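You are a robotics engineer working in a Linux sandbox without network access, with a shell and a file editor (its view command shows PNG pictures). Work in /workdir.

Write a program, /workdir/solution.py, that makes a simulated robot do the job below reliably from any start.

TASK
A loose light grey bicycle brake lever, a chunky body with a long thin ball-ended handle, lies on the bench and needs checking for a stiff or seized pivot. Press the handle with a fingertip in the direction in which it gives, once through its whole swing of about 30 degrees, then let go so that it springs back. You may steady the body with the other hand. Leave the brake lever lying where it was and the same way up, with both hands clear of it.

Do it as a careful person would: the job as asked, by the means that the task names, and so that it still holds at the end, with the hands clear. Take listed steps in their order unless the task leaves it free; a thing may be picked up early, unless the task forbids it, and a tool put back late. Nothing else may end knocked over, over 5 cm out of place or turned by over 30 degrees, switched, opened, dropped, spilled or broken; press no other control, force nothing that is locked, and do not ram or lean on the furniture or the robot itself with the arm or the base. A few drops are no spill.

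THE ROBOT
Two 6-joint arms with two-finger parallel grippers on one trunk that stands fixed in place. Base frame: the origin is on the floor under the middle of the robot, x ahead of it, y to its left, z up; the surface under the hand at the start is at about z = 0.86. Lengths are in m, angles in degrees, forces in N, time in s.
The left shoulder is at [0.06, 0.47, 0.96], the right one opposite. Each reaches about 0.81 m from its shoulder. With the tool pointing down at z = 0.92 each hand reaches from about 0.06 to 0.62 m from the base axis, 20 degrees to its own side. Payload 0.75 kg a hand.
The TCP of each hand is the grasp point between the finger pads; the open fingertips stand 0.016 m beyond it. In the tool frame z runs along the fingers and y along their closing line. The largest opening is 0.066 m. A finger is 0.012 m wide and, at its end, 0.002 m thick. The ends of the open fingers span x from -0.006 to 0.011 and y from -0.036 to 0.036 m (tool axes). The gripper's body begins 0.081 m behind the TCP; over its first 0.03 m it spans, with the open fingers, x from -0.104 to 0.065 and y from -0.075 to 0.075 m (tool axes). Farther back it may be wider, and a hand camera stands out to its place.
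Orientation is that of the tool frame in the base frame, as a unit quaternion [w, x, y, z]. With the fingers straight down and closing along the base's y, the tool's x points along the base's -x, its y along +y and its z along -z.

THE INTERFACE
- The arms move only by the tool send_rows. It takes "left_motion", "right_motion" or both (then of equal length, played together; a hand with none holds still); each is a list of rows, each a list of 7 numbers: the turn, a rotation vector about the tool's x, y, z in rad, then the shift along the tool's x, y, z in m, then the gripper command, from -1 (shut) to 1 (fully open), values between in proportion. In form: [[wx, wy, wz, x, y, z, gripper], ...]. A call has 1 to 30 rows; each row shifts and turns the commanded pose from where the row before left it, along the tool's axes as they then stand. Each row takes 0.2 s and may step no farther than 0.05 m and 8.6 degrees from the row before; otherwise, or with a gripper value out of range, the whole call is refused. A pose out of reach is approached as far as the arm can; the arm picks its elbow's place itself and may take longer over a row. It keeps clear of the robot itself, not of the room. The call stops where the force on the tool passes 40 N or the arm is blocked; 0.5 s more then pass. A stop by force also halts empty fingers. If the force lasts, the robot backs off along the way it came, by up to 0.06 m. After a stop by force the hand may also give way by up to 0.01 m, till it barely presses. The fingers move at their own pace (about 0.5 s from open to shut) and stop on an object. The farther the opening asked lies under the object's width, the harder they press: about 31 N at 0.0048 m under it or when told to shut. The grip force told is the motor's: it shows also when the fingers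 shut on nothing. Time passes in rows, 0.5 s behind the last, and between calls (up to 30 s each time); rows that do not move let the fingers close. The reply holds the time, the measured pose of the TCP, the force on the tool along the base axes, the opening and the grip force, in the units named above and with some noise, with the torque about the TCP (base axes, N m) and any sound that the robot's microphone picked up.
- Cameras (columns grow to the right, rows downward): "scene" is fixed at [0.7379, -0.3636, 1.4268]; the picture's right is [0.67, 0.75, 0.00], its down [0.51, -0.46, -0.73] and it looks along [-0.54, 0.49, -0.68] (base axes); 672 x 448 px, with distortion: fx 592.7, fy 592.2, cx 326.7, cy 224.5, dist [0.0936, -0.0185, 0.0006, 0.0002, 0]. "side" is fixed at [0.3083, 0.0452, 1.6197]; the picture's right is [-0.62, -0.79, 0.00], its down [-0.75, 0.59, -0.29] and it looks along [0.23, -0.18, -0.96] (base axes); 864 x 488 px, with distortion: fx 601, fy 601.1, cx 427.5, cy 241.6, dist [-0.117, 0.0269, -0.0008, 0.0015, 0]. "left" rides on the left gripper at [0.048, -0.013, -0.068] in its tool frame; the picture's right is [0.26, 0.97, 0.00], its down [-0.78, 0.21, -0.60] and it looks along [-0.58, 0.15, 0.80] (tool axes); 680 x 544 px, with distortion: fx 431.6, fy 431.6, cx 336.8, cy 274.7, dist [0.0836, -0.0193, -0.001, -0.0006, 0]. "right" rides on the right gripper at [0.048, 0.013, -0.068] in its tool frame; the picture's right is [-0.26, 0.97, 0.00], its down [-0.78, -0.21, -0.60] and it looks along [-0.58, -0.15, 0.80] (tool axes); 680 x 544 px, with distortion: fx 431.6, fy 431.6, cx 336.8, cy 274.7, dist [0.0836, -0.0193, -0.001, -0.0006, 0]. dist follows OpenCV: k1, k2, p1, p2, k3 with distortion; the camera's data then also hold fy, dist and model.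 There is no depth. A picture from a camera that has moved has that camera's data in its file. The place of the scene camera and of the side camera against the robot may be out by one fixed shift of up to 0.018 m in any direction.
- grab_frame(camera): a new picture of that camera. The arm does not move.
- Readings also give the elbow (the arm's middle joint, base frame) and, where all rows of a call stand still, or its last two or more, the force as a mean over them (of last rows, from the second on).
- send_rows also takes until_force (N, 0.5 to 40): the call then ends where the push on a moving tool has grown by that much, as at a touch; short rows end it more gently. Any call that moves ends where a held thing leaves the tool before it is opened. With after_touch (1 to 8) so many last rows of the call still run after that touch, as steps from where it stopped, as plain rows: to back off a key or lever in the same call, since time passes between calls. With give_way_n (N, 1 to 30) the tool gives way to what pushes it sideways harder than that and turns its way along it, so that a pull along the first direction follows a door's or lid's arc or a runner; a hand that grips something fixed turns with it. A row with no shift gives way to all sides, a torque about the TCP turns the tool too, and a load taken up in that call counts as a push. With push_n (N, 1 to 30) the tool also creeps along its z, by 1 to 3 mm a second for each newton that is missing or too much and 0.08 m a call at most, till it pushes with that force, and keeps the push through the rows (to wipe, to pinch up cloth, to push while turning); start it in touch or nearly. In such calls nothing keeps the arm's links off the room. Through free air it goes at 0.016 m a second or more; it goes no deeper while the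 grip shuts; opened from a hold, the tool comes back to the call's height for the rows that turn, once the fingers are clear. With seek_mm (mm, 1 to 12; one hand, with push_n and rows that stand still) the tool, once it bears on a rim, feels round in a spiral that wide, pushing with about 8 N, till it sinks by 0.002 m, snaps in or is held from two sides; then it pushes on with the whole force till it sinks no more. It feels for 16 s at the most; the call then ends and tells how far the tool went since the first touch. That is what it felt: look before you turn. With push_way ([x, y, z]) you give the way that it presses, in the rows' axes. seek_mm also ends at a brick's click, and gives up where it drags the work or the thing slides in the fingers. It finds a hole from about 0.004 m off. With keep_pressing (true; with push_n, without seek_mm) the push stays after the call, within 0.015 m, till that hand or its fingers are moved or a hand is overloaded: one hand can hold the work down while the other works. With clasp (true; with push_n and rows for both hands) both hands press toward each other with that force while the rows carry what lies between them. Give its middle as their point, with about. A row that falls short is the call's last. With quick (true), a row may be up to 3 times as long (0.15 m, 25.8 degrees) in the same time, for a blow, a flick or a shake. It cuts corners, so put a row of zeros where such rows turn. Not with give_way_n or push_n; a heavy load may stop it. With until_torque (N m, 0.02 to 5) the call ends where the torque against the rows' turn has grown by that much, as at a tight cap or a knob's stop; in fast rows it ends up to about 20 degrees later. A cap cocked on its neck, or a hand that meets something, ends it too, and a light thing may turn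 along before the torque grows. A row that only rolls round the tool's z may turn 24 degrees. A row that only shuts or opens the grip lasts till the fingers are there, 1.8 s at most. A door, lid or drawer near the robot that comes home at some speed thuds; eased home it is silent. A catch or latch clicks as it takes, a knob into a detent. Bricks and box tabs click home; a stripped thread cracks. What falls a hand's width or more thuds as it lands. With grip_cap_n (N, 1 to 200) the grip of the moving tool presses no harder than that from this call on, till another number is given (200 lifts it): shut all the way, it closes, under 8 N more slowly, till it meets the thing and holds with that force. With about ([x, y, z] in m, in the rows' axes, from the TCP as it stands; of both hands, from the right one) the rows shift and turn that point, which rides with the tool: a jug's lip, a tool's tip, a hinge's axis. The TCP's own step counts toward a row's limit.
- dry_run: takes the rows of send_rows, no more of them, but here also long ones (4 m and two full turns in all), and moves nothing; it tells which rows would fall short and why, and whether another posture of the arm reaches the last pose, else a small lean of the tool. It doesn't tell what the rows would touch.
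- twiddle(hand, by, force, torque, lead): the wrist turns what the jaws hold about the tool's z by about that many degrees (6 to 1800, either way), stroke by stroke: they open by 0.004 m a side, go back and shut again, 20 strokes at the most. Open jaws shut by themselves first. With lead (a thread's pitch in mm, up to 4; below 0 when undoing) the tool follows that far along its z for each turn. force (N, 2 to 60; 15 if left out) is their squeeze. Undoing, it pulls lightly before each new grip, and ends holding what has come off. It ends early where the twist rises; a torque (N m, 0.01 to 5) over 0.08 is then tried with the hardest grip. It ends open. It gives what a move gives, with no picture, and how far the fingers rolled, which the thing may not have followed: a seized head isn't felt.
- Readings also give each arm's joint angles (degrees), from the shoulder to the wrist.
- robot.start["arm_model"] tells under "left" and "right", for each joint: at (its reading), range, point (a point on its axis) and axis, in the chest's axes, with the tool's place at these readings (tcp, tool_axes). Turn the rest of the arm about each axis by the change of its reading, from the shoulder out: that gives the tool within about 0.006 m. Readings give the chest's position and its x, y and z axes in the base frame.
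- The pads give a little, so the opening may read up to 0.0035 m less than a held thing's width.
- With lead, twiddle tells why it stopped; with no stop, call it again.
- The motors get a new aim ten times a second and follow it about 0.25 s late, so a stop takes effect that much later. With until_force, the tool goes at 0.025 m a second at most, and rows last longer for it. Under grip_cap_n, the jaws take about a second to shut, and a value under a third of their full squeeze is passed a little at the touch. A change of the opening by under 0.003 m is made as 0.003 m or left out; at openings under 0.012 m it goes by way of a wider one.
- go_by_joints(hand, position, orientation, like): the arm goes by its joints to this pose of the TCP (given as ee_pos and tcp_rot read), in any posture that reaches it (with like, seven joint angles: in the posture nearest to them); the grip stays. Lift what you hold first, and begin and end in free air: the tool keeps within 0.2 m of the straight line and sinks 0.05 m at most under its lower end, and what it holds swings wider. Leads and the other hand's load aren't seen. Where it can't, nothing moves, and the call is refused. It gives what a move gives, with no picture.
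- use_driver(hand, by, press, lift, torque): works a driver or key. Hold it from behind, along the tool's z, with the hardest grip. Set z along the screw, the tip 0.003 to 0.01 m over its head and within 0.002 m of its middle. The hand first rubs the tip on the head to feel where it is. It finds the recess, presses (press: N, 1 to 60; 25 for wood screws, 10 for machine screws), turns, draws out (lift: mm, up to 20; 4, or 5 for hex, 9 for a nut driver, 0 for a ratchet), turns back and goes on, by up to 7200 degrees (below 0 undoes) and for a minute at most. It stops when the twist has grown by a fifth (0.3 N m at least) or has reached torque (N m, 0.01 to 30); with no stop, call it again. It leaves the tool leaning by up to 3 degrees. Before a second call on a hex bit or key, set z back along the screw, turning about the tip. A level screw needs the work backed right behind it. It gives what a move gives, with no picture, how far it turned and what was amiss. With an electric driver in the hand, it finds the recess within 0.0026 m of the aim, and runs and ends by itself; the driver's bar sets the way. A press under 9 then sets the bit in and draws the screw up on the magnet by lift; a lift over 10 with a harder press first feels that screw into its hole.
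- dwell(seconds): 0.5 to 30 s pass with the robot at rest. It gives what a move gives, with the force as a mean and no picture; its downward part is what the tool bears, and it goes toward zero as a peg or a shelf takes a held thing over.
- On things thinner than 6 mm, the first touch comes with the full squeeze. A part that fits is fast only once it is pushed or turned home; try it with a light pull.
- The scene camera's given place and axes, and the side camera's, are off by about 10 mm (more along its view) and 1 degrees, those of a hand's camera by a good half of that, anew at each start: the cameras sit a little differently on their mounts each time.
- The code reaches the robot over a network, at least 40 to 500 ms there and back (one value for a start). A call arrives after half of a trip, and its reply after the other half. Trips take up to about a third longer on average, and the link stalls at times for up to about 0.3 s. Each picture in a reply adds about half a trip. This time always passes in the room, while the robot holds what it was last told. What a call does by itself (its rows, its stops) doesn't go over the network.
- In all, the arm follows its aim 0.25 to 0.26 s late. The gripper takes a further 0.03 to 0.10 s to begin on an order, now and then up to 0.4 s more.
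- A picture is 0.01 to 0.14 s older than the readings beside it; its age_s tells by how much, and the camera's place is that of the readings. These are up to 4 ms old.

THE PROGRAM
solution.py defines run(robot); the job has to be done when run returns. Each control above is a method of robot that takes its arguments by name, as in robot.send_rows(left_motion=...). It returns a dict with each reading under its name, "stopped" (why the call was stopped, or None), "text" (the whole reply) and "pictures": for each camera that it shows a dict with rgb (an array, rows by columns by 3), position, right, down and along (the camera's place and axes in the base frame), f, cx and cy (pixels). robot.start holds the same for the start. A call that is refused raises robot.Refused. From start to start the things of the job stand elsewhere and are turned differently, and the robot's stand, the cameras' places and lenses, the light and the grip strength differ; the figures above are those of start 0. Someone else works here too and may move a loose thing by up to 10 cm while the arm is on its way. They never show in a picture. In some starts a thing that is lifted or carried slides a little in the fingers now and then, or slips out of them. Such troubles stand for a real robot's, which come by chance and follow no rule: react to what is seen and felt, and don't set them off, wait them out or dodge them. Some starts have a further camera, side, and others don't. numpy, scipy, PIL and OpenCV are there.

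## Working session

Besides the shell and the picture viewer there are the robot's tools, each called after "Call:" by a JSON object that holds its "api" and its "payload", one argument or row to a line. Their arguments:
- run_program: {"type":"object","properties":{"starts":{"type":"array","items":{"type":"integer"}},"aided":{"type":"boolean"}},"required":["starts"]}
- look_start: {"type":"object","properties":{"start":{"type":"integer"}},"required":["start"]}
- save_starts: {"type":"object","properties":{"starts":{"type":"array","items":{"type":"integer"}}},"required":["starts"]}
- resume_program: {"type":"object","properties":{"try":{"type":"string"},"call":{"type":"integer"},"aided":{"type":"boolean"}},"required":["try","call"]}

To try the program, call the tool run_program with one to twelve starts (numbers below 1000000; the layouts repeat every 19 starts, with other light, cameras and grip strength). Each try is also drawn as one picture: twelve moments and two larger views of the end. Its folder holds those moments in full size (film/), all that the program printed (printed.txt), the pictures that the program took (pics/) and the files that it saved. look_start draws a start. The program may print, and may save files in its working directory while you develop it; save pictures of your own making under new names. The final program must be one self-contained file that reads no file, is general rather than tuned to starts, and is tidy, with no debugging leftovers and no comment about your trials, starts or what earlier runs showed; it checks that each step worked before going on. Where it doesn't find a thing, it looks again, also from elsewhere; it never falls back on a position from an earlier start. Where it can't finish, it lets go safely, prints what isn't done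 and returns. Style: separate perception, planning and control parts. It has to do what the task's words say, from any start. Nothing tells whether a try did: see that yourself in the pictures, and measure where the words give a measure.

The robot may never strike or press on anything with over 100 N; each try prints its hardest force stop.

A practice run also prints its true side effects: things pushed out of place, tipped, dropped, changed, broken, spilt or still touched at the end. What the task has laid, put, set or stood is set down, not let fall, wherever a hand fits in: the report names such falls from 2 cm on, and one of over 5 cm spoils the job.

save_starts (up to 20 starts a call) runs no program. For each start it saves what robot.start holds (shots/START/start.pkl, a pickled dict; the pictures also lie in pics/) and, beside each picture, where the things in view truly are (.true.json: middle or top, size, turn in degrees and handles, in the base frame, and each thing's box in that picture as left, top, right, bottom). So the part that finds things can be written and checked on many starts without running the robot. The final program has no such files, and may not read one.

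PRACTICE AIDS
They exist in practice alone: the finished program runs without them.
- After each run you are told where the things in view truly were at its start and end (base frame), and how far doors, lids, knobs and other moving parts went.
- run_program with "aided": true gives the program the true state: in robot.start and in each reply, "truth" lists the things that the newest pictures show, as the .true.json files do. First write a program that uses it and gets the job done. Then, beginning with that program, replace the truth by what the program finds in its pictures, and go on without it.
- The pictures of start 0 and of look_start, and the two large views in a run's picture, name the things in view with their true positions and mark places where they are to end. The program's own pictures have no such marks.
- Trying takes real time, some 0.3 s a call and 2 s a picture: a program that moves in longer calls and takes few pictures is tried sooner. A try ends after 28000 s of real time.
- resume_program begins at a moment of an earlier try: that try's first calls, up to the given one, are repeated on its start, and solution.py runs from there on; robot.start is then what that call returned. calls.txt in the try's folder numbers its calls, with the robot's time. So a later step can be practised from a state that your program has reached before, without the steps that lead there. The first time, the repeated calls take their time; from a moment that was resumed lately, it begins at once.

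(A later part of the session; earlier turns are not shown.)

Call:
{"api": "run_program", "payload": {
  "starts": [2,16],
  "aided": true
}}

```text
start 2: the program ran to its end; ended at 137 s after 128 calls; force stops 0; side effects: none; picture: runs/018_start2/film.png
truly, at the start (base frame, m): brake lever arm middle [0.549, -0.009, 0.903], turned to -0.0 degrees (shut 0.0, open 30.0); brake lever middle [0.48, 0.05, 0.882], turned -90.0 degrees; spanner middle [0.63, 0.22, 0.864], turned -96.0 degrees; sanding block middle [0.64, -0.23, 0.875], turned -170.0 degrees; scooter wheel middle [0.71, 0.0, 0.885], turned 180.0 degrees; hex key middle [0.71, 0.26, 0.862], turned -110.0 degrees; hub nut middle [0.77, 0.145, 0.944], turned 180.0 degrees; nut middle [0.69, 0.32, 0.864], turned -140.0 degrees
truly, at the end (base frame, m): brake lever arm middle [0.547, -0.012, 0.903], turned to -0.0 degrees (shut 0.0, open 30.0); brake lever middle [0.478, 0.047, 0.882], turned -91.0 degrees; short mudguard middle [0.44, -0.55, 0.886], turned -92.0 degrees; sanding block middle [0.64, -0.23, 0.875], turned -170.0 degrees; spanner middle [0.63, 0.22, 0.864], turned -96.0 degrees; cross screwdriver middle [0.61, 0.46, 0.875], turned -85.0 degrees; hex key middle [0.71, 0.26, 0.862], turned -110.0 degrees; nut middle [0.69, 0.32, 0.864], turned -140.0 degrees; nut middle [0.69, 0.355, 0.864], turned -160.0 degrees; nut middle [0.69, 0.39, 0.864], turned 180.0 degrees
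truly, parts that move: brake lever arm turns from 0 (shut) to 30 (open) degrees: -0 at the start, -0 to 30 on the way, -0 at the end; gauge needle turns from 0 (shut) to 240 (open) degrees: -0 at the start, -0 to -0 on the way, -0 at the end
The handle gave 30 degrees.
The handle sprang back.

start 16: the program ran to its end; ended at 160 s after 105 calls; force stops 0; side effects: none; picture: runs/018_start16/film.png
truly, at the start (base frame, m): brake lever arm middle [0.599, -0.059, 0.903], turned to -0.0 degrees (shut 0.0, open 30.0); brake lever middle [0.53, 0.0, 0.882], turned -90.0 degrees; spanner middle [0.68, 0.17, 0.864], turned -96.0 degrees; sanding block middle [0.69, -0.28, 0.875], turned -170.0 degrees; right bench drawer middle [0.574, -0.3, 0.723], slid to 0.0 (shut 0.0, open 0.34); short mudguard middle [0.49, -0.6, 0.886], turned -92.0 degrees
truly, at the end (base frame, m): brake lever arm middle [0.6, -0.056, 0.903], turned to -0.0 degrees (shut 0.0, open 30.0); brake lever middle [0.531, 0.002, 0.882], turned -90.0 degrees; sanding block middle [0.69, -0.28, 0.875], turned -170.0 degrees; short mudguard middle [0.49, -0.6, 0.886], turned -92.0 degrees; right bench drawer middle [0.574, -0.3, 0.723], slid to 0.0 (shut 0.0, open 0.34); spanner middle [0.68, 0.17, 0.864], turned -96.0 degrees; cross screwdriver middle [0.66, 0.41, 0.875], turned -85.0 degrees
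truly, parts that move: brake lever arm turns from 0 (shut) to 30 (open) degrees: -0 at the start, -0 to 30 on the way, -0 at the end; right bench drawer slides from 0 (shut) to 340 (open) mm: 0 at the start, 0 to 0 on the way, 0 at the end
The handle gave 30 degrees.
The handle sprang back.
```

```bash
cd /workdir/work && ls && wc -l p*.py dbg.py && cat p0_head.py p1_perc.py
```

```text
clr.py
dbg.py
e2.py
exp_common.py
exp_half.py
exp_probe.py
fitf.py
fitm.py
geo.py
jp.py
jp2.py
jp3.py
kfit.py
lg.sh
lib.py
mk.sh
model.pkl
o1.py
old_p0.py
old_p1.py
old_p3.py
old_p4.py
p0_head.py
p1_perc.py
p2_plan.py
p3_ctrl.py
p4_job.py
sfm.pkl
sfm.py
sheet.py
sheet_scene.png
sheet_side.png
st.sh
t1.py
tplan.py
vg.py
vg2.py
wid.py
x1.py
x2.py
x3.py
x4.py
x5.py
x6.py
x_ctrl.py
z.png
  206 p0_head.py
  350 p1_perc.py
  133 p2_plan.py
  144 p3_ctrl.py
  250 p4_job.py
   65 dbg.py
 1148 total
"""Check the pivot of a loose brake lever: steady its body, press its handle once, let go.

Parts: geometry and models, perception, planning, control, and the job itself.
Lengths are in metres and angles in degrees unless a name says otherwise.
"""
from contextlib import suppress
from dataclasses import dataclass, replace

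import cv2
import numpy as np
from scipy.spatial.transform import Rotation

# ----------------------------------------------------------------------------
# Geometry and models
# ----------------------------------------------------------------------------

BENCH_Z = 0.86
UP = np.array([0.0, 0.0, 1.0])
FULL_OPENING = 0.066
SWING = 30.0


class Trouble(Exception):
    """A step of the job did not work."""


def rotation(vector):
    return cv2.Rodrigues(np.radians(vector, dtype=float))[0]


def rotation_vector(matrix):
    return Rotation.from_matrix(matrix).as_rotvec(degrees=True)


def about_z(angle):
    return rotation(UP * angle)


def unit(vector):
    return np.asarray(vector, float) / np.linalg.norm(vector)


def wrapped(angle):
    return (angle + 180.0) % 360.0 - 180.0


def bearing(vector):
    return np.degrees(np.arctan2(vector[1], vector[0]))


@dataclass(frozen=True)
class Pose:
    p: np.ndarray
    R: np.ndarray

    def __matmul__(self, other):
        return Pose(self.p + self.R @ other.p, self.R @ other.R)

    def inverse(self):
        return Pose(-self.R.T @ self.p, self.R.T)

    def apply(self, points):
        return np.asarray(points) @ self.R.T + self.p

    def shifted(self, shift):
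        return Pose(self.p + shift, self.R)

    def backed(self, distance):
        return self.shifted(-distance * self.R[:, 2])


def framed(position, axes):
    """The pose with that origin and those three axes."""
    return Pose(np.array(position, float), Rotation.from_matrix(np.transpose(axes)).as_matrix())


def ring(centre, axis, radius):
    axis = unit(axis)
    u = unit(np.cross(axis, UP if abs(axis[2]) < 0.9 else (1, 0, 0)))
    t = np.linspace(0, 2 * np.pi, 16, endpoint=False)[:, None]
    return np.asarray(centre) + radius * (np.cos(t) * u + np.sin(t) * np.cross(axis, u))


def cylinder(a, b, radius):
    axis = np.subtract(b, a)
    return np.vstack([ring(a, axis, radius), ring(b, axis, radius)])


def prism(outline, low, high):
    return np.array([(x, y, z) for z in (low, high) for x, y in outline])


# The lever as convex pieces, in millimetres. Its frame has the origin on the bench
# under the pivot, x from the clamp tube toward the tip of the plate's wing and z up.
# The handle gives clockwise as seen from above, away from the wing.
PLATE = np.array([(-35.7, 10.6), (-34.4, 1.6), (-22.0, -8.3), (-14.3, -12.0), (-6.7, -11.5),
                  (1.5, 12.8), (8.1, 19.2), (30.5, 19.5), (40.3, 22.9), (45.2, 31.9),
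                  (39.6, 43.1), (26.9, 50.5), (14.4, 53.9), (3.4, 54.1), (-12.2, 49.6),
                  (-20.5, 44.6), (-28.3, 32.8)])
HANDLE_ROOT = np.array([(-19.6, 2.4), (-14.1, 14.2), (-1.7, 14.2), (22.2, 2.2), (34.3, -6.9),
                        (29.7, -16.4), (19.6, -17.0), (5.2, -13.6), (-14.9, -5.1)])
ROD_START, ROD_END = np.array([27.4, -9.7, 34.1]), np.array([127.0, -76.1, 54.4])
ROD_WAY = unit(ROD_END - ROD_START)
BODY = [piece / 1000 for piece in (
    prism(PLATE[[0, 1, 2, 3, 4, 5, 6, 14, 15, 16]], 22.9, 28.6),
    prism(PLATE[6:15], 22.9, 28.6),
    cylinder((-29.9, 37.7, 13.7), (-35.6, 1.1, 13.9), 12.2),
    cylinder((23.6, 37.2, 0.5), (23.6, 37.2, 31.9), 7.6),
    cylinder((0, 0, 0.5), (0, 0, 24), 5.6),
    cylinder((27.4, 45.8, 30.1), (39.8, 40.2, 39.8), 3.9),
    cylinder((37.7, 40.1, 37.2), (44.7, 26.6, 40.4), 2.9),
    cylinder((44.5, 25.9, 38.8), (44.5, 25.9, 43.3), 3.8))]
HANDLE = [piece / 1000 for piece in (
    prism(HANDLE_ROOT, 29.9, 35.5),
    cylinder(ROD_START, ROD_END - 34 * ROD_WAY, 4.5),
    cylinder(ROD_END - 34 * ROD_WAY, ROD_END - 19 * ROD_WAY, 6.7),
    np.vstack([cylinder(ROD_END - 19 * ROD_WAY, ROD_END - 3.3 * ROD_WAY, 9.6),
               ring(ROD_END, ROD_WAY, 6.0)]))]
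LEVER_MIDDLE = np.array([0.03, 0.0, 0.03])
FINGERTIP = np.array([0.0054, 0.0, 0.0154])


def lever_pieces(swing):
    turn = about_z(-swing)
    return BODY + [piece @ turn.T for piece in HANDLE]


def finger_pieces(opening, length=0.04):
    """Both fingers in the tool frame, from their tips back by that length."""
    tip = np.array([(x, y, 15.4) for x in (0.5, 10.3) for y in (-0.5, 1.1)]) / 1000
    back = np.array([(x, y, -24.0) for x in (-12.7, 18.6) for y in (2.8, 17.0)]) / 1000
    finger = np.vstack([tip, tip + (back - tip) * length / 0.0394]) + (0, opening / 2, 0)
    return [finger, finger * (1, -1, 1)]


@dataclass(frozen=True)
class Lever:
    """Where the lever lies, and how far its handle is pressed."""
    place: np.ndarray
    yaw: float
    swing: float = 0.0

    @property
    def pose(self):
        return Pose(self.place, about_z(self.yaw))

    def is_near(self, other, distance, angle):
        return (np.linalg.norm((self.place - other.place)[:2]) < distance
                and abs(wrapped(self.yaw - other.yaw)) < angle)


class Arm:
    """The kinematics of one arm, from the model that the robot gives of itself."""
    JOINTS = [0, 1, 3, 4, 5, 6]
    ELBOW = 2

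    def __init__(self, model, chest):
        self.start = np.array(model["at"])[self.JOINTS]
        self.limits = np.array(model["range"])[self.JOINTS].T
        self.axes = [chest.R @ unit(model["axis"][joint]) for joint in self.JOINTS]
        self.points = chest.apply(model["point"])[self.JOINTS]
        self.tool = chest @ framed(model["tcp"], model["tool_axes"])
        self.shoulder, self.wrist = self.points[1], self.tool.inverse().apply(self.points[4])

    def forward(self, angles):
        """The tool's pose, and its shift and turn for each degree of each joint."""
        link, joints = Pose(np.zeros(3), np.eye(3)), []
        for axis, point, change in zip(self.axes, self.points, angles - self.start):
            joints.append((link.R @ axis, link.apply(point)))
            turn = rotation(axis * change)
            link = link @ Pose(point - turn @ point, turn)
        tool = link @ self.tool
        axes, points = np.array(joints).transpose(1, 0, 2)
        return tool, np.hstack([np.radians(np.cross(axes, tool.p - points)), axes]).T

    def inverse(self, pose, angles):
        """The joint angles for a pose, sought from these angles on."""
        for _ in range(40):
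            tool, jacobian = self.forward(angles)
            miss = [*(pose.p - tool.p), *rotation_vector(pose.R @ tool.R.T)]
            change = np.linalg.lstsq(jacobian, miss, rcond=None)[0]
            angles = angles + change * 12 / max(abs(change).max(), 12)
            angles[self.ELBOW] = max(angles[self.ELBOW], 15)
            if abs(change).max() < 0.005:
                break
        return angles

    def posture(self, pose):
        return wrapped(self.inverse(pose, self.start))

    def stretch(self, pose):
        """How far the wrist is from the shoulder."""
        return np.linalg.norm(pose.apply(self.wrist) - self.shoulder)

    def reaches(self, poses, stretch):
        """Whether the arm can go through these poses in turn, with room to spare in its joints."""
        if max(map(self.stretch, poses)) > stretch:
            return False
        angles = self.posture(poses[0])
        for pose in poses:
            angles = self.inverse(pose, angles)
            if (angles < self.limits[0] + 8).any() or (angles > self.limits[1] - 8).any():
                return False
        return True


# ----------------------------------------------------------------------------
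# Perception
# ----------------------------------------------------------------------------

class View:
    """One picture with its lens, its stated pose and the maps that edges are sought in."""

    def __init__(self, picture):
        self.pose = framed(picture["position"], [picture["right"], picture["down"], picture["along"]])
        self.focal = np.array([picture["f"], picture.get("fy", picture["f"])])
        self.centre = np.array([picture["cx"], picture["cy"]])
        self.distortion = np.array(picture.get("dist", np.zeros(5)), float)
        self.colour = cv2.GaussianBlur(np.asarray(picture["rgb"], np.float32), (0, 0), 0.8)
        self.size = np.array(self.colour.shape[1::-1])
        # Wood is much warmer in colour than grey metal, in light as in shadow.
        self.warmth = np.log((self.colour[..., 0] + 4) / (self.colour[..., 2] + 4))
        self.hidden = np.zeros(self.warmth.shape, np.uint8)

    def project(self, points):
        """Pixels of points that are given in the camera's frame."""
        xy = points[..., :2] / np.maximum(points[..., 2:], 0.005)
        x, y = xy[..., 0], xy[..., 1]
        r2 = np.minimum(x * x + y * y, 1.6)
        k1, k2, p1, p2, k3 = self.distortion
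        gain = 1 + r2 * (k1 + r2 * (k2 + r2 * k3))
        bent = np.stack([x * gain + 2 * p1 * x * y + p2 * (r2 + 2 * x * x),
                         y * gain + p1 * (r2 + 2 * y * y) + 2 * p2 * x * y], -1)
        return np.clip(bent * self.focal + self.centre, -8000, 8000)

    def mask(self, pieces):
        mask = np.zeros(self.warmth.shape, np.uint8)
        for piece in pieces:
            fill_hull(mask, self.project(piece))
        return mask

    def hide(self, pieces):
        """Leave out what these pieces, given in the camera's frame, cover."""
        self.hidden |= cv2.dilate(self.mask(pieces), np.ones((9, 9), np.uint8))

    def lookup(self, image, pixels):
        column, row = np.clip(np.round(pixels).astype(int), 0, self.size - 1).T
        return image[row, column]


def fill_hull(image, pixels):
    hull = cv2.convexHull(pixels.astype(np.float32))[:, 0]
    cv2.fillConvexPoly(image, np.round(hull * 16).astype(np.int32), 1, cv2.LINE_8, 4)


def sample(image, pixels):
    pixels = pixels.astype(np.float32)
    return cv2.remap(image, pixels[..., 0], pixels[..., 1], cv2.INTER_LINEAR, borderMode=cv2.BORDER_REPLICATE)


class Outline:
    """Points on the visible silhouette of convex pieces that are given in a camera's frame."""

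    def __init__(self, view, pieces, spacing=3.0):
        corners = np.vstack(pieces)
        pixels = view.project(corners)
        rows, offset = [], 0
        for index, piece in enumerate(pieces):
            own = pixels[offset:offset + len(piece)].astype(np.float32)
            hull = cv2.convexHull(own, returnPoints=False).ravel() + offset
            offset += len(piece)
            sides = pixels[np.roll(hull, -1)] - pixels[hull]
            lengths = np.linalg.norm(sides, axis=1) + 1e-9
            ends = np.cumsum(lengths)
            along = np.arange(0, ends[-1], spacing)
            k = np.searchsorted(ends, along)
            rows.append(np.column_stack([hull[k], np.roll(hull, -1)[k], 1 - (ends[k] - along) / lengths[k],
                                         sides[k, 1] / lengths[k], -sides[k, 0] / lengths[k],
                                         np.full(len(k), index)]))
        self.rows = np.vstack(rows)
        at, covered = view.project(self.points(corners)), view.mask(pieces)
        keep = (at > 5).all(1) & (at < view.size - 5).all(1) & (view.lookup(view.hidden, at) == 0)
        for distance in (2, 4):
            keep &= view.lookup(covered, at + distance * self.normals) == 0
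        self.rows, self.pixels = self.rows[keep], at[keep]

    @property
    def normals(self):
        return self.rows[:, 3:5]

    @property
    def piece(self):
        return self.rows[:, 5].astype(int)

    def points(self, corners):
        share = self.rows[:, 2:3]
        return corners[self.rows[:, 0].astype(int)] * (1 - share) + corners[self.rows[:, 1].astype(int)] * share


def find_edges(view, outline, reach, cue, least_step):
    """Along each normal, the offset of the edge at which the cue rises outward, and whether there is one."""
    offsets = np.arange(-reach - 4, reach + 4.1, 0.5)
    pixels = outline.pixels[:, None] + offsets[None, :, None] * outline.normals[:, None]
    sums = np.cumsum(sample(cue, pixels), axis=1)
    colour = sample(view.colour, pixels)
    k = np.arange(8, len(offsets) - 8)
    step = ((sums[:, k + 7] - sums[:, k + 1]) - (sums[:, k - 2] - sums[:, k - 8])) / 6
    sharpness = np.linalg.norm(colour[:, k + 1] - colour[:, k - 1], axis=2)
    nearness = np.exp(-0.5 * (offsets[k] / reach) ** 2)
    best = (np.clip(step, 0, 2 * least_step) ** 2 * np.sqrt(sharpness) * nearness).argmax(1)
    return offsets[k][best], step[np.arange(len(best)), best] > least_step


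@dataclass
class Fit:
    values: np.ndarray
    sigma: np.ndarray
    shown: np.ndarray
    matched: np.ndarray

    def share(self, pieces=slice(None)):
        """How much of the outline of these pieces lies on edges in the picture."""
        return self.matched[pieces].sum() / max(self.shown[pieces].sum(), 1)


def fit_outline(view, pieces_at, guess, spread, reaches, cue, least_step, start=None):
    """Move a model till its silhouette lies on the picture's edges.

    pieces_at(values) gives the model in the camera's frame; guess and spread are the
    values' prior, and reaches the search ranges in pixels, one for each round.
    """
    guess, spread = np.array(guess, float), np.array(spread, float)
    values = guess.copy() if start is None else np.array(start, float)
    count = len(pieces_at(values))
    fit = Fit(values, spread, np.zeros(count), np.zeros(count))
    for reach in reaches:
        outline = Outline(view, pieces_at(values))
        if len(outline.rows) < 10:
            break
        offset, found = find_edges(view, outline, reach, cue, least_step)

        def along_normals(trial):
            return (view.project(outline.points(np.vstack(pieces_at(trial)))) * outline.normals).sum(1)

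        here = along_normals(values)
        slopes = np.column_stack([(along_normals(values + 0.001 * nudge) - here) / 0.001
                                  for nudge in np.diag(spread)])
        scale, change = max(1.0, reach / 3), np.zeros(len(values))
        for _ in range(4):
            weights = found / (1 + ((offset - slopes @ change) / scale) ** 2) / (2 * scale) ** 2
            normal = slopes.T @ (slopes * weights[:, None]) + np.eye(len(values))
            change = np.linalg.solve(normal, slopes.T @ (weights * offset) + (guess - values) / spread)
        values = values + change * spread
        close = found & (np.abs(offset - slopes @ change) < 1.6)
        fit = Fit(values, spread * np.sqrt(np.diag(np.linalg.inv(normal))),
                  np.bincount(outline.piece, minlength=count), np.bincount(outline.piece, close, count))
    return fit


def calibrate_mount(view, stated, opening):
    """The hand camera's true pose in the tool frame, from the fingers in its picture, and how well they fit."""
    fingers = finger_pieces(opening, 0.09)

    def mount_at(values):
        return Pose(stated.p + values[:3], rotation(values[3:]) @ stated.R)

    def pieces_at(values):
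        return [mount_at(values).inverse().apply(finger) for finger in fingers]

    brightness = np.log(view.colour[..., 0] + 12)
    view.hidden[int(0.8 * view.size[1]):] = 1
    fits = [fit_outline(view, pieces_at, np.zeros(6), [0.005] * 3 + [0.5] * 3,
                        (45, 35, 25, 15, 8, 5, 3, 3), brightness, 0.25, start=[x, 0, z, 0, 0, 0])
            for x, z in ((0, 0), (0.007, 0.007), (-0.007, -0.007), (0.007, -0.007), (-0.007, 0.007))]
    view.hidden[:] = 0
    best = max(fits, key=Fit.share)
    return mount_at(best.values), min(best.share(0), best.share(1))


BODY_PIECES, HANDLE_PIECES = slice(0, len(BODY)), slice(len(BODY), None)


@dataclass
class Sighting:
    """The lever as one picture shows it, with the tilt that corrects the camera's stated axes."""
    lever: Lever
    skew: np.ndarray
    fit: Fit

    @property
    def score(self):
        return 2 * self.fit.matched.sum() - self.fit.shown.sum()

    def shows(self, parts, share):
        """Whether those of these parts that are in view lie on edges in the picture."""
        parts = [part for part in parts if self.fit.shown[part].sum() > 30]
        return (sum(self.fit.matched[part].sum() for part in parts) > 50
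                and all(self.fit.share(part) > share for part in parts))


@dataclass(frozen=True)
class Doubt:
    """How far each part of a guess may be off."""
    place: float
    height: float
    yaw: float
    skew: float
    swing: float = 0.01


FROM_AFAR = Doubt(place=0.02, height=0.008, yaw=8, skew=0.7)
FIRST_LOOK = Doubt(place=0.02, height=0.012, yaw=6, skew=4)
AT_REST = Doubt(place=0.006, height=0.006, yaw=2.5, skew=1.5)
ON_THE_MOVE = Doubt(place=0.008, height=0.006, yaw=4, skew=1.5)
UNDER_LOAD = Doubt(place=0.004, height=0.004, yaw=3, skew=1.5, swing=6)


def fit_lever(view, lever, doubt, reaches, carrier=None, skew=np.zeros(3), shift=np.zeros(3)):
    """Refine a guess of the lever in one view, beginning at that shift from it.

    carrier is (pose, mount): the camera sits at mount on that pose, whose axes are off by skew.
    """
    pose, mount = carrier or (view.pose, Pose(np.zeros(3), np.eye(3)))

    def pieces_at(values):
        camera = Pose(pose.p, rotation([*values[5:], 0]) @ pose.R) @ mount
        placed = camera.inverse() @ Pose(values[:3], about_z(values[3]))
        return [placed.apply(piece) for piece in lever_pieces(values[4])]

    rest = [lever.yaw, lever.swing, *skew[:2]]
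    spread = [doubt.place, doubt.place, doubt.height, doubt.yaw, doubt.swing, doubt.skew, doubt.skew]
    fit = fit_outline(view, pieces_at, [*lever.place, *rest], spread, reaches, view.warmth, 0.12,
                      start=[*(lever.place + shift), *rest])
    return Sighting(Lever(fit.values[:3], *fit.values[3:5]), np.append(fit.values[5:], 0), fit)


def best_of(sightings, parts, share):
    return max((s for s in sightings if s.shows(parts, share)), key=lambda s: s.score, default=None)


def search_lever(view, camera, middle, extent, count=4):
    """Rough places of the resting lever round a point: grey in its shape, with wood all round."""
    cell, level, half = 0.002, BENCH_Z + 0.03, 100
    steps = np.arange(-extent - 0.15, extent + 0.15, cell)
    x, y = np.meshgrid(middle[0] + steps, middle[1] + steps)
    inside_camera = camera.inverse().apply(np.stack([x, y, np.full_like(x, level)], -1))
    pixels = view.project(inside_camera)
    seen = (pixels > 0).all(-1) & (pixels < view.size - 1).all(-1) & (inside_camera[..., 2] > 0.03)
    seen &= sample(view.hidden, pixels) == 0
    if seen.sum() < 500:
        return []
    warmth, light = sample(view.warmth, pixels), sample(view.colour, pixels).mean(-1)
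    wood = seen & (light > np.median(light[seen])) & (warmth > np.percentile(warmth[seen], 40))
    wood_warmth = np.median(warmth[wood if wood.any() else seen])
    grey = np.clip((wood_warmth - warmth - 0.15) / 0.25, 0, 1)
    grey = np.where(seen, grey - 0.5, 0).astype(np.float32)

    def footprint(pieces, pose):
        stencil = np.zeros((2 * half + 1, 2 * half + 1), np.uint8)
        for piece in pieces:
            rays = pose.apply(piece) - camera.p
            on_level = camera.p + rays * ((level - camera.p[2]) / np.minimum(rays[:, 2:], -0.01))
            fill_hull(stencil, np.clip((on_level[:, :2] - pose.p[:2]) / cell + half, -500, 500))
        return stencil

    best, best_yaw = np.full(grey.shape, -9.0), np.zeros(grey.shape)
    for yaw in range(-180, 180, 5):
        pose = Pose(np.array([*middle[:2], BENCH_Z]), about_z(yaw))
        body, rod = footprint(BODY + HANDLE[:1], pose), footprint(HANDLE[1:], pose)
        margin = 1 - cv2.dilate(body | rod, np.ones((3, 3), np.uint8))
        scores = []
        for part in (body, rod):
            around = cv2.dilate(part, np.ones((11, 11), np.uint8)) & margin
            kernel = part / max(part.sum(), 1) - around / max(around.sum(), 1)
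            scores.append(cv2.filter2D(grey, -1, kernel.astype(np.float32), borderType=cv2.BORDER_CONSTANT))
        score = scores[0] + scores[1] + np.minimum(*scores)
        best_yaw[score > best] = yaw
        best = np.maximum(best, score)
    best[np.maximum(abs(x - middle[0]), abs(y - middle[1])) > extent] = -9
    found = []
    for _ in range(count):
        peak = np.unravel_index(best.argmax(), best.shape)
        found.append(Lever(np.array([x[peak], y[peak], BENCH_Z]), best_yaw[peak]))
        best[np.hypot(x - x[peak], y - y[peak]) < 0.025] = -9
    return found


def locate_lever(picture, middle, extent):
    """The resting lever in a fixed camera's picture, or None."""
    view = View(picture)
    best = best_of([fit_lever(view, rough, FROM_AFAR, (10, 8, 6, 4, 3, 3))
                    for rough in search_lever(view, view.pose, middle, extent)],
                   (BODY_PIECES, HANDLE_PIECES), 0.45)
    return best and replace(best.lever, place=np.append(best.lever.place[:2], BENCH_Z))


class Eye:
    """A hand's camera, and where it has seen the lever in terms of that hand's own readings."""
    REACHES = (30, 22, 16, 12, 8, 6, 4, 3, 3)

    def __init__(self, picture, tool, opening, parts):
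        view = View(picture)
        self.stated = self.mount = tool.inverse() @ view.pose
        self.mount_quality = 0.5
        self.calibrate(view, opening)
        self.parts = parts
        self.lever, self.skew = None, np.zeros(3)

    def calibrate(self, view, opening):
        """Find out how the camera sits, unless an earlier picture has shown that well."""
        if self.mount_quality < 0.85:
            mount, quality = calibrate_mount(view, self.stated, opening)
            if quality > self.mount_quality:
                self.mount, self.mount_quality = mount, quality

    def view_of(self, picture, opening):
        view = View(picture)
        self.calibrate(view, opening)
        view.hide([self.mount.inverse().apply(finger) for finger in finger_pieces(opening, 0.08)])
        return view, (view.pose @ self.stated.inverse(), self.mount)

    def accept(self, sightings):
        best = best_of(sightings, self.parts, 0.45)
        if best:
            self.lever, self.skew = best.lever, best.skew
        return best is not None

    def search(self, picture, opening, spot):
        """Seek the lever anywhere round a spot; tells whether it is there."""
        view, carrier = self.view_of(picture, opening)
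        return self.accept([fit_lever(view, rough, FIRST_LOOK, self.REACHES, carrier)
                            for rough in search_lever(view, carrier[0] @ self.mount, spot, 0.15)])

    def track(self, picture, opening, guess, doubt):
        """Seek the lever close to a guess; tells whether it is there."""
        view, carrier = self.view_of(picture, opening)

        def fits(steps):
            return [fit_lever(view, guess, doubt, self.REACHES, carrier, self.skew,
                              doubt.place * np.array([x, y, 0])) for x in steps for y in steps]

        return (doubt is not FIRST_LOOK and self.accept(fits([0]))) or self.accept(fits([-0.8, 0, 0.8]))

    def levelled(self, tool):
        return Pose(tool.p, rotation(self.skew) @ tool.R)

    def on_lever(self, tool):
        """A pose that the hand reads, in the lever's frame."""
        return self.lever.pose.inverse() @ self.levelled(tool)

    def reading_for(self, pose, lever=None):
        """What the hand will read at a pose that is given in the lever's frame."""
        tool = (lever or self.lever).pose @ pose
        return Pose(tool.p, rotation(-self.skew) @ tool.R)
```

```bash
cd /workdir/work && cat p2_plan.py p3_ctrl.py
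```

```text
# ----------------------------------------------------------------------------
# Planning
# ----------------------------------------------------------------------------

WORK_AREA, WORK_EXTENT = np.array([0.48, 0.03, BENCH_Z]), 0.35
SEARCH_SPOTS = [WORK_AREA + (x, y, 0) for x in (0.0, -0.12, 0.1) for y in (0.0, 0.15, -0.15)]

# Toward full stretch the joints' friction reads as a large force, which would stop the arm.
EASY_STRETCH, FULL_STRETCH, PUSHING_STRETCH = 0.555, 0.57, 0.49


def tool_pose(place, heading, lean, x_way, point=FINGERTIP):
    """The tool with that point of it at a place, leaning from the vertical toward a heading."""
    z = about_z(heading) @ rotation((0, -lean, 0)) @ -UP
    y = unit(np.cross(z, x_way))
    axes = np.column_stack([np.cross(y, z), y, z])
    return Pose(np.asarray(place) - axes @ point, axes)


def way(heading):
    return about_z(heading)[:, 0]


@dataclass(frozen=True, eq=False)
class Grip:
    """A hold of the left hand on the body, in the lever's frame."""
    pose: Pose
    opening: float
    width: float
    leeway: tuple


# The pads alone cannot bear the spring, so the steadying grip works like a spanner: the side of one
# finger bears on the end of the clamp tube, that of the other on the cable eye at the wing's tip.
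STEADYING_GRIP = Grip(tool_pose((0.0098, 0.0292, 0.013), -35, 12, way(55)), FULL_OPENING, 0.057, (0.0015, 0.002, 0.004))
# Grips for sliding the lever about; those across the plate and on the tube's ends reach farther.
GRIPS = (STEADYING_GRIP,
         Grip(tool_pose((-0.0114, 0.0174, 0.010), 12, 32, way(12)), FULL_OPENING, 0.055, (0.002, 0.003, 0.005)),
         Grip(tool_pose((-0.033, 0.0196, 0.009), -9, 34, way(-9)), 0.060, 0.0375, (0.004, 0.005, 0.005)),
         Grip(tool_pose((-0.033, 0.0196, 0.013), -32, 38, way(-9)), 0.054, 0.0385, (0.004, 0.004, 0.004)))

# The right hand straddles the handle's thick end, and the pad of its far fingertip does the pressing.
PRESS_OPENING = 0.046
PRESS_SPOT = (ROD_END - 27 * ROD_WAY) / 1000
PRESS_POSE = tool_pose(PRESS_SPOT, 100, 31, -about_z(14) @ ROD_WAY,
                       point=(FINGERTIP[0], PRESS_OPENING / 2 - 0.007, -0.008))
PRESS_LEEWAY = (0.004, 0.005, 0.004)
CLEAR_OF_HANDLE = -6.0
STROKE = SWING + 16
RUN_IN = 0.028

REST = {"left": tool_pose((0.33, 0.24, 1.02), 0, 30, way(0)),
        "right": tool_pose((0.35, -0.27, 1.02), 55, 25, way(125))}


def swung(pose, swing):
    """A pose in the lever's frame, carried round the pivot the way the handle gives."""
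    return Pose(np.zeros(3), about_z(-swing)) @ pose


def finger_at(swing):
    return swung(PRESS_POSE, swing)


def within_reach(arm, pose):
    """A pose in free air, drawn in toward the shoulder till the arm gets there easily."""
    while arm.stretch(pose) > EASY_STRETCH:
        pose = pose.shifted(-0.003 * way(bearing(pose.p - arm.shoulder)))
    return pose


def view_pose(arm, spot):
    """The left hand's camera over a spot on the bench."""
    heading = bearing(spot - arm.shoulder) + 28
    return within_reach(arm, tool_pose((*spot[:2], BENCH_Z + 0.125), heading, 40, way(heading)))


def standoff(arm, pose, height=0.04):
    """Clear above the lever, from where the fingers can come in to a pose."""
    return within_reach(arm, pose.backed(RUN_IN).shifted(height * UP))


def choose_grip(arm, levers):
    """The firmest grip that the arm reaches with the lever at all of these places."""
    for stretch in (EASY_STRETCH, FULL_STRETCH, FULL_STRETCH + 0.02):
        for grip in GRIPS:
            if arm.reaches([lever.pose @ grip.pose for lever in levers], stretch):
                return grip
    raise Trouble("the lever is out of the left hand's reach")


def choose_work_place(left, right, lever, least_x):
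    """The nearest place, no closer to the robot than least_x, at which both hands can work.

    The lever is always turned a little the way its handle swings: that side has to be free
    in any case, and it makes room for the fingertip on the other.
    """
    moves = [(np.array([x, y, 0.0]), turn) for x in np.arange(0, -0.181, -0.01)
             for y in np.arange(-0.2, 0.101, 0.01) for turn in range(12, 91, 6)
             if x == 0 or lever.place[0] + x >= least_x]
    for shift, turn in sorted(moves, key=lambda move: (move[0] @ move[0]) / 0.05 ** 2 + (move[1] / 30) ** 2):
        work = Lever(lever.place + shift, lever.yaw - turn)
        hold, first, last = (work.pose @ pose for pose in
                             (STEADYING_GRIP.pose, finger_at(CLEAR_OF_HANDLE), finger_at(STROKE)))
        if (right.stretch(last) < PUSHING_STRETCH and left.reaches([hold], EASY_STRETCH)
                and right.reaches([first, last], EASY_STRETCH)):
            return work
    raise Trouble("there is no place nearby at which both hands reach the lever")


def shares(*needed_steps):
    count = max(1, int(np.ceil(max(needed_steps))))
    return np.arange(1, count + 1) / count


def straight_path(start, end, step, turn_step):
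    shift, turn = end.p - start.p, rotation_vector(start.R.T @ end.R)
    return [Pose(start.p + share * shift, start.R @ rotation(share * turn))
            for share in shares(np.linalg.norm(shift) / step, np.linalg.norm(turn) / turn_step)]


def joint_path(arm, angles, end):
    change = arm.posture(end) - angles
    distance = np.linalg.norm(end.p - arm.forward(angles)[0].p)
    return [arm.forward(angles + share * change)[0] for share in shares(distance / 0.02, abs(change).max() / 6)]


def sliding_path(start, end):
    shift, turn = end.place - start.place, wrapped(end.yaw - start.yaw)
    return [Lever(start.place + share * shift, start.yaw + share * turn)
            for share in shares(np.linalg.norm(shift) / 0.005, abs(turn) / 2)]


# ----------------------------------------------------------------------------
# Control
# ----------------------------------------------------------------------------

# The joints are soft and have friction. TRAIL is how far each comes to rest from its command
# after its angle has risen and after it has fallen. A load strains it further.
TRAIL = np.array([(-0.15, -0.65, -0.6, -0.15, 0.0, -0.1), (0.2, 1.8, 0.5, 0.3, 0.45, 0.25)])
TRAIL_SPREAD = np.array([0.4, 0.7, 0.7, 0.4, 0.5, 0.4])
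NO_STRAIN = np.zeros(6)


class Link:
    """The robot with its latest readings and the poses that its hands were last told."""

    def __init__(self, robot):
        self.robot, self.reply = robot, robot.start
        self.aims = self.poses()
        self.grips = {name: 1.0 for name in self.aims}

    def poses(self):
        return {name: Pose(np.array(self.reply[f"{name}_ee_pos"]),
                           Rotation.from_quat(np.roll(self.reply[f"{name}_tcp_rot"], -1)).as_matrix())
                for name in ("left", "right")}

    def picture(self, camera):
        return self.robot.grab_frame(camera=camera)["pictures"][camera]

    def send(self, name, aims):
        """Lead one hand's command through these poses; tells whether it got to the end unstopped."""
        poses = [self.aims[name]]
        for aim in aims:
            poses += straight_path(poses[-1], aim, 0.04, 8)
        for first in range(0, len(poses) - 1, 30):
            part = poses[first:first + 31]
            steps = [before.inverse() @ after for before, after in zip(part, part[1:])]
            rows = [[*np.radians(rotation_vector(step.R)).tolist(), *step.p.tolist(), self.grips[name]]
                    for step in steps]
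            self.reply = self.robot.send_rows(**{f"{name}_motion": rows})
            if self.reply["stopped"]:
                self.aims = self.poses()
                return False
            self.aims[name] = part[-1]
        return True


class Hand:
    """One arm, steered by its readings and its own camera."""

    def __init__(self, link, name, parts):
        start = link.robot.start
        self.link, self.name = link, name
        self.arm = Arm(start["arm_model"][name], framed(start["chest position"], start["chest axes"]))
        self.eye = Eye(start["pictures"][name], self.pose, self.opening, parts)
        self.trail, self.strain = TRAIL.copy(), NO_STRAIN

    @property
    def pose(self):
        return self.link.poses()[self.name]

    @property
    def opening(self):
        return self.link.reply[f"{self.name}_width"]

    @property
    def angles(self):
        return self.arm.inverse(self.pose, np.array(self.link.reply[f"{self.name}_joint angles"])[Arm.JOINTS])

    @property
    def on_lever(self):
        return self.eye.on_lever(self.pose)

    def play(self):
        """How far friction and weight hold each joint from its command."""
        angles = self.angles
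        return angles - self.arm.inverse(self.link.aims[self.name], angles) + self.strain

    def shortfall(self, goal):
        """How far each joint is from where that pose needs it."""
        return self.arm.inverse(goal, self.angles) - self.angles

    def follow(self, path, strain=NO_STRAIN, learn=False):
        """Move along a path, the command leading by the joints' trail and strain; tells whether it went unstopped."""
        angles = anchor = self.angles
        play = np.clip(self.play(), TRAIL[0] - TRAIL_SPREAD, TRAIL[1] + TRAIL_SPREAD)
        trend, aims = np.zeros(6), []
        for pose, share in zip(path, shares(len(path))):
            angles = self.arm.inverse(pose, angles)
            moved = abs(angles - anchor) > 0.1
            trend, anchor = np.where(moved, angles - anchor, trend), np.where(moved, angles, anchor)
            play = np.select([trend > 0, trend < 0], self.trail, play)
            aims.append(self.arm.forward(angles - play + self.strain + share * (strain - self.strain))[0])
        unstopped = self.link.send(self.name, aims + aims[-1:])
        self.strain = strain if unstopped else NO_STRAIN
        if learn and unstopped:
            found = np.clip(self.play(), TRAIL - TRAIL_SPREAD, TRAIL + TRAIL_SPREAD)
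            self.trail = np.where([trend > 0, trend < 0], found, self.trail)
        return unstopped

    def move(self, goal, step=0.01, learn=False):
        return self.follow(straight_path(self.pose, goal, step, 5), learn=learn)

    def travel(self, goal):
        """A long move through free air."""
        for _ in range(2):
            if self.follow(joint_path(self.arm, self.angles, goal)):
                break
        if np.linalg.norm(self.pose.p - goal.p) > 0.04:
            raise Trouble(f"the {self.name} arm was held up on its way")

    def set_fingers(self, opening, rows=5):
        self.link.grips[self.name] = 2 * opening / FULL_OPENING - 1
        self.link.send(self.name, [self.link.aims[self.name]] * rows)

    def search(self, spot):
        return self.eye.search(self.link.picture(self.name), self.opening, spot)

    def look(self, doubt, guess=None):
        if not self.eye.track(self.link.picture(self.name), self.opening, guess or self.eye.lever, doubt):
            raise Trouble(f"the {self.name} hand's camera lost sight of the lever")
        return self.eye.lever

    def steer(self, pose, leeway):
        """Go to a pose in the lever's frame, to within that leeway along the tool's axes."""
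        for _ in range(3):
            self.move(self.eye.reading_for(pose), learn=True)
            self.look(AT_REST)
            miss = max(abs(pose.inverse().apply(self.on_lever.p)) / leeway)
            if miss < 1:
                return
        if miss > 2:
            raise Trouble(f"the {self.name} hand did not get to its place at the lever")

    def close_in(self, pose, leeway):
        """From further back along the fingers, come to a pose in the lever's frame."""
        self.steer(pose.backed(RUN_IN), np.multiply(leeway, (1, 1, 2)))
        self.steer(pose, leeway)

    def back_out(self):
        """Leave the lever along the fingers and then upward; tells whether the hand got clear."""
        start = self.pose
        turn, end = start.backed(RUN_IN), standoff(self.arm, start)
        return self.follow(straight_path(start, turn, 0.01, 5) + straight_path(turn, end, 0.01, 5)) or self.move(end)
```

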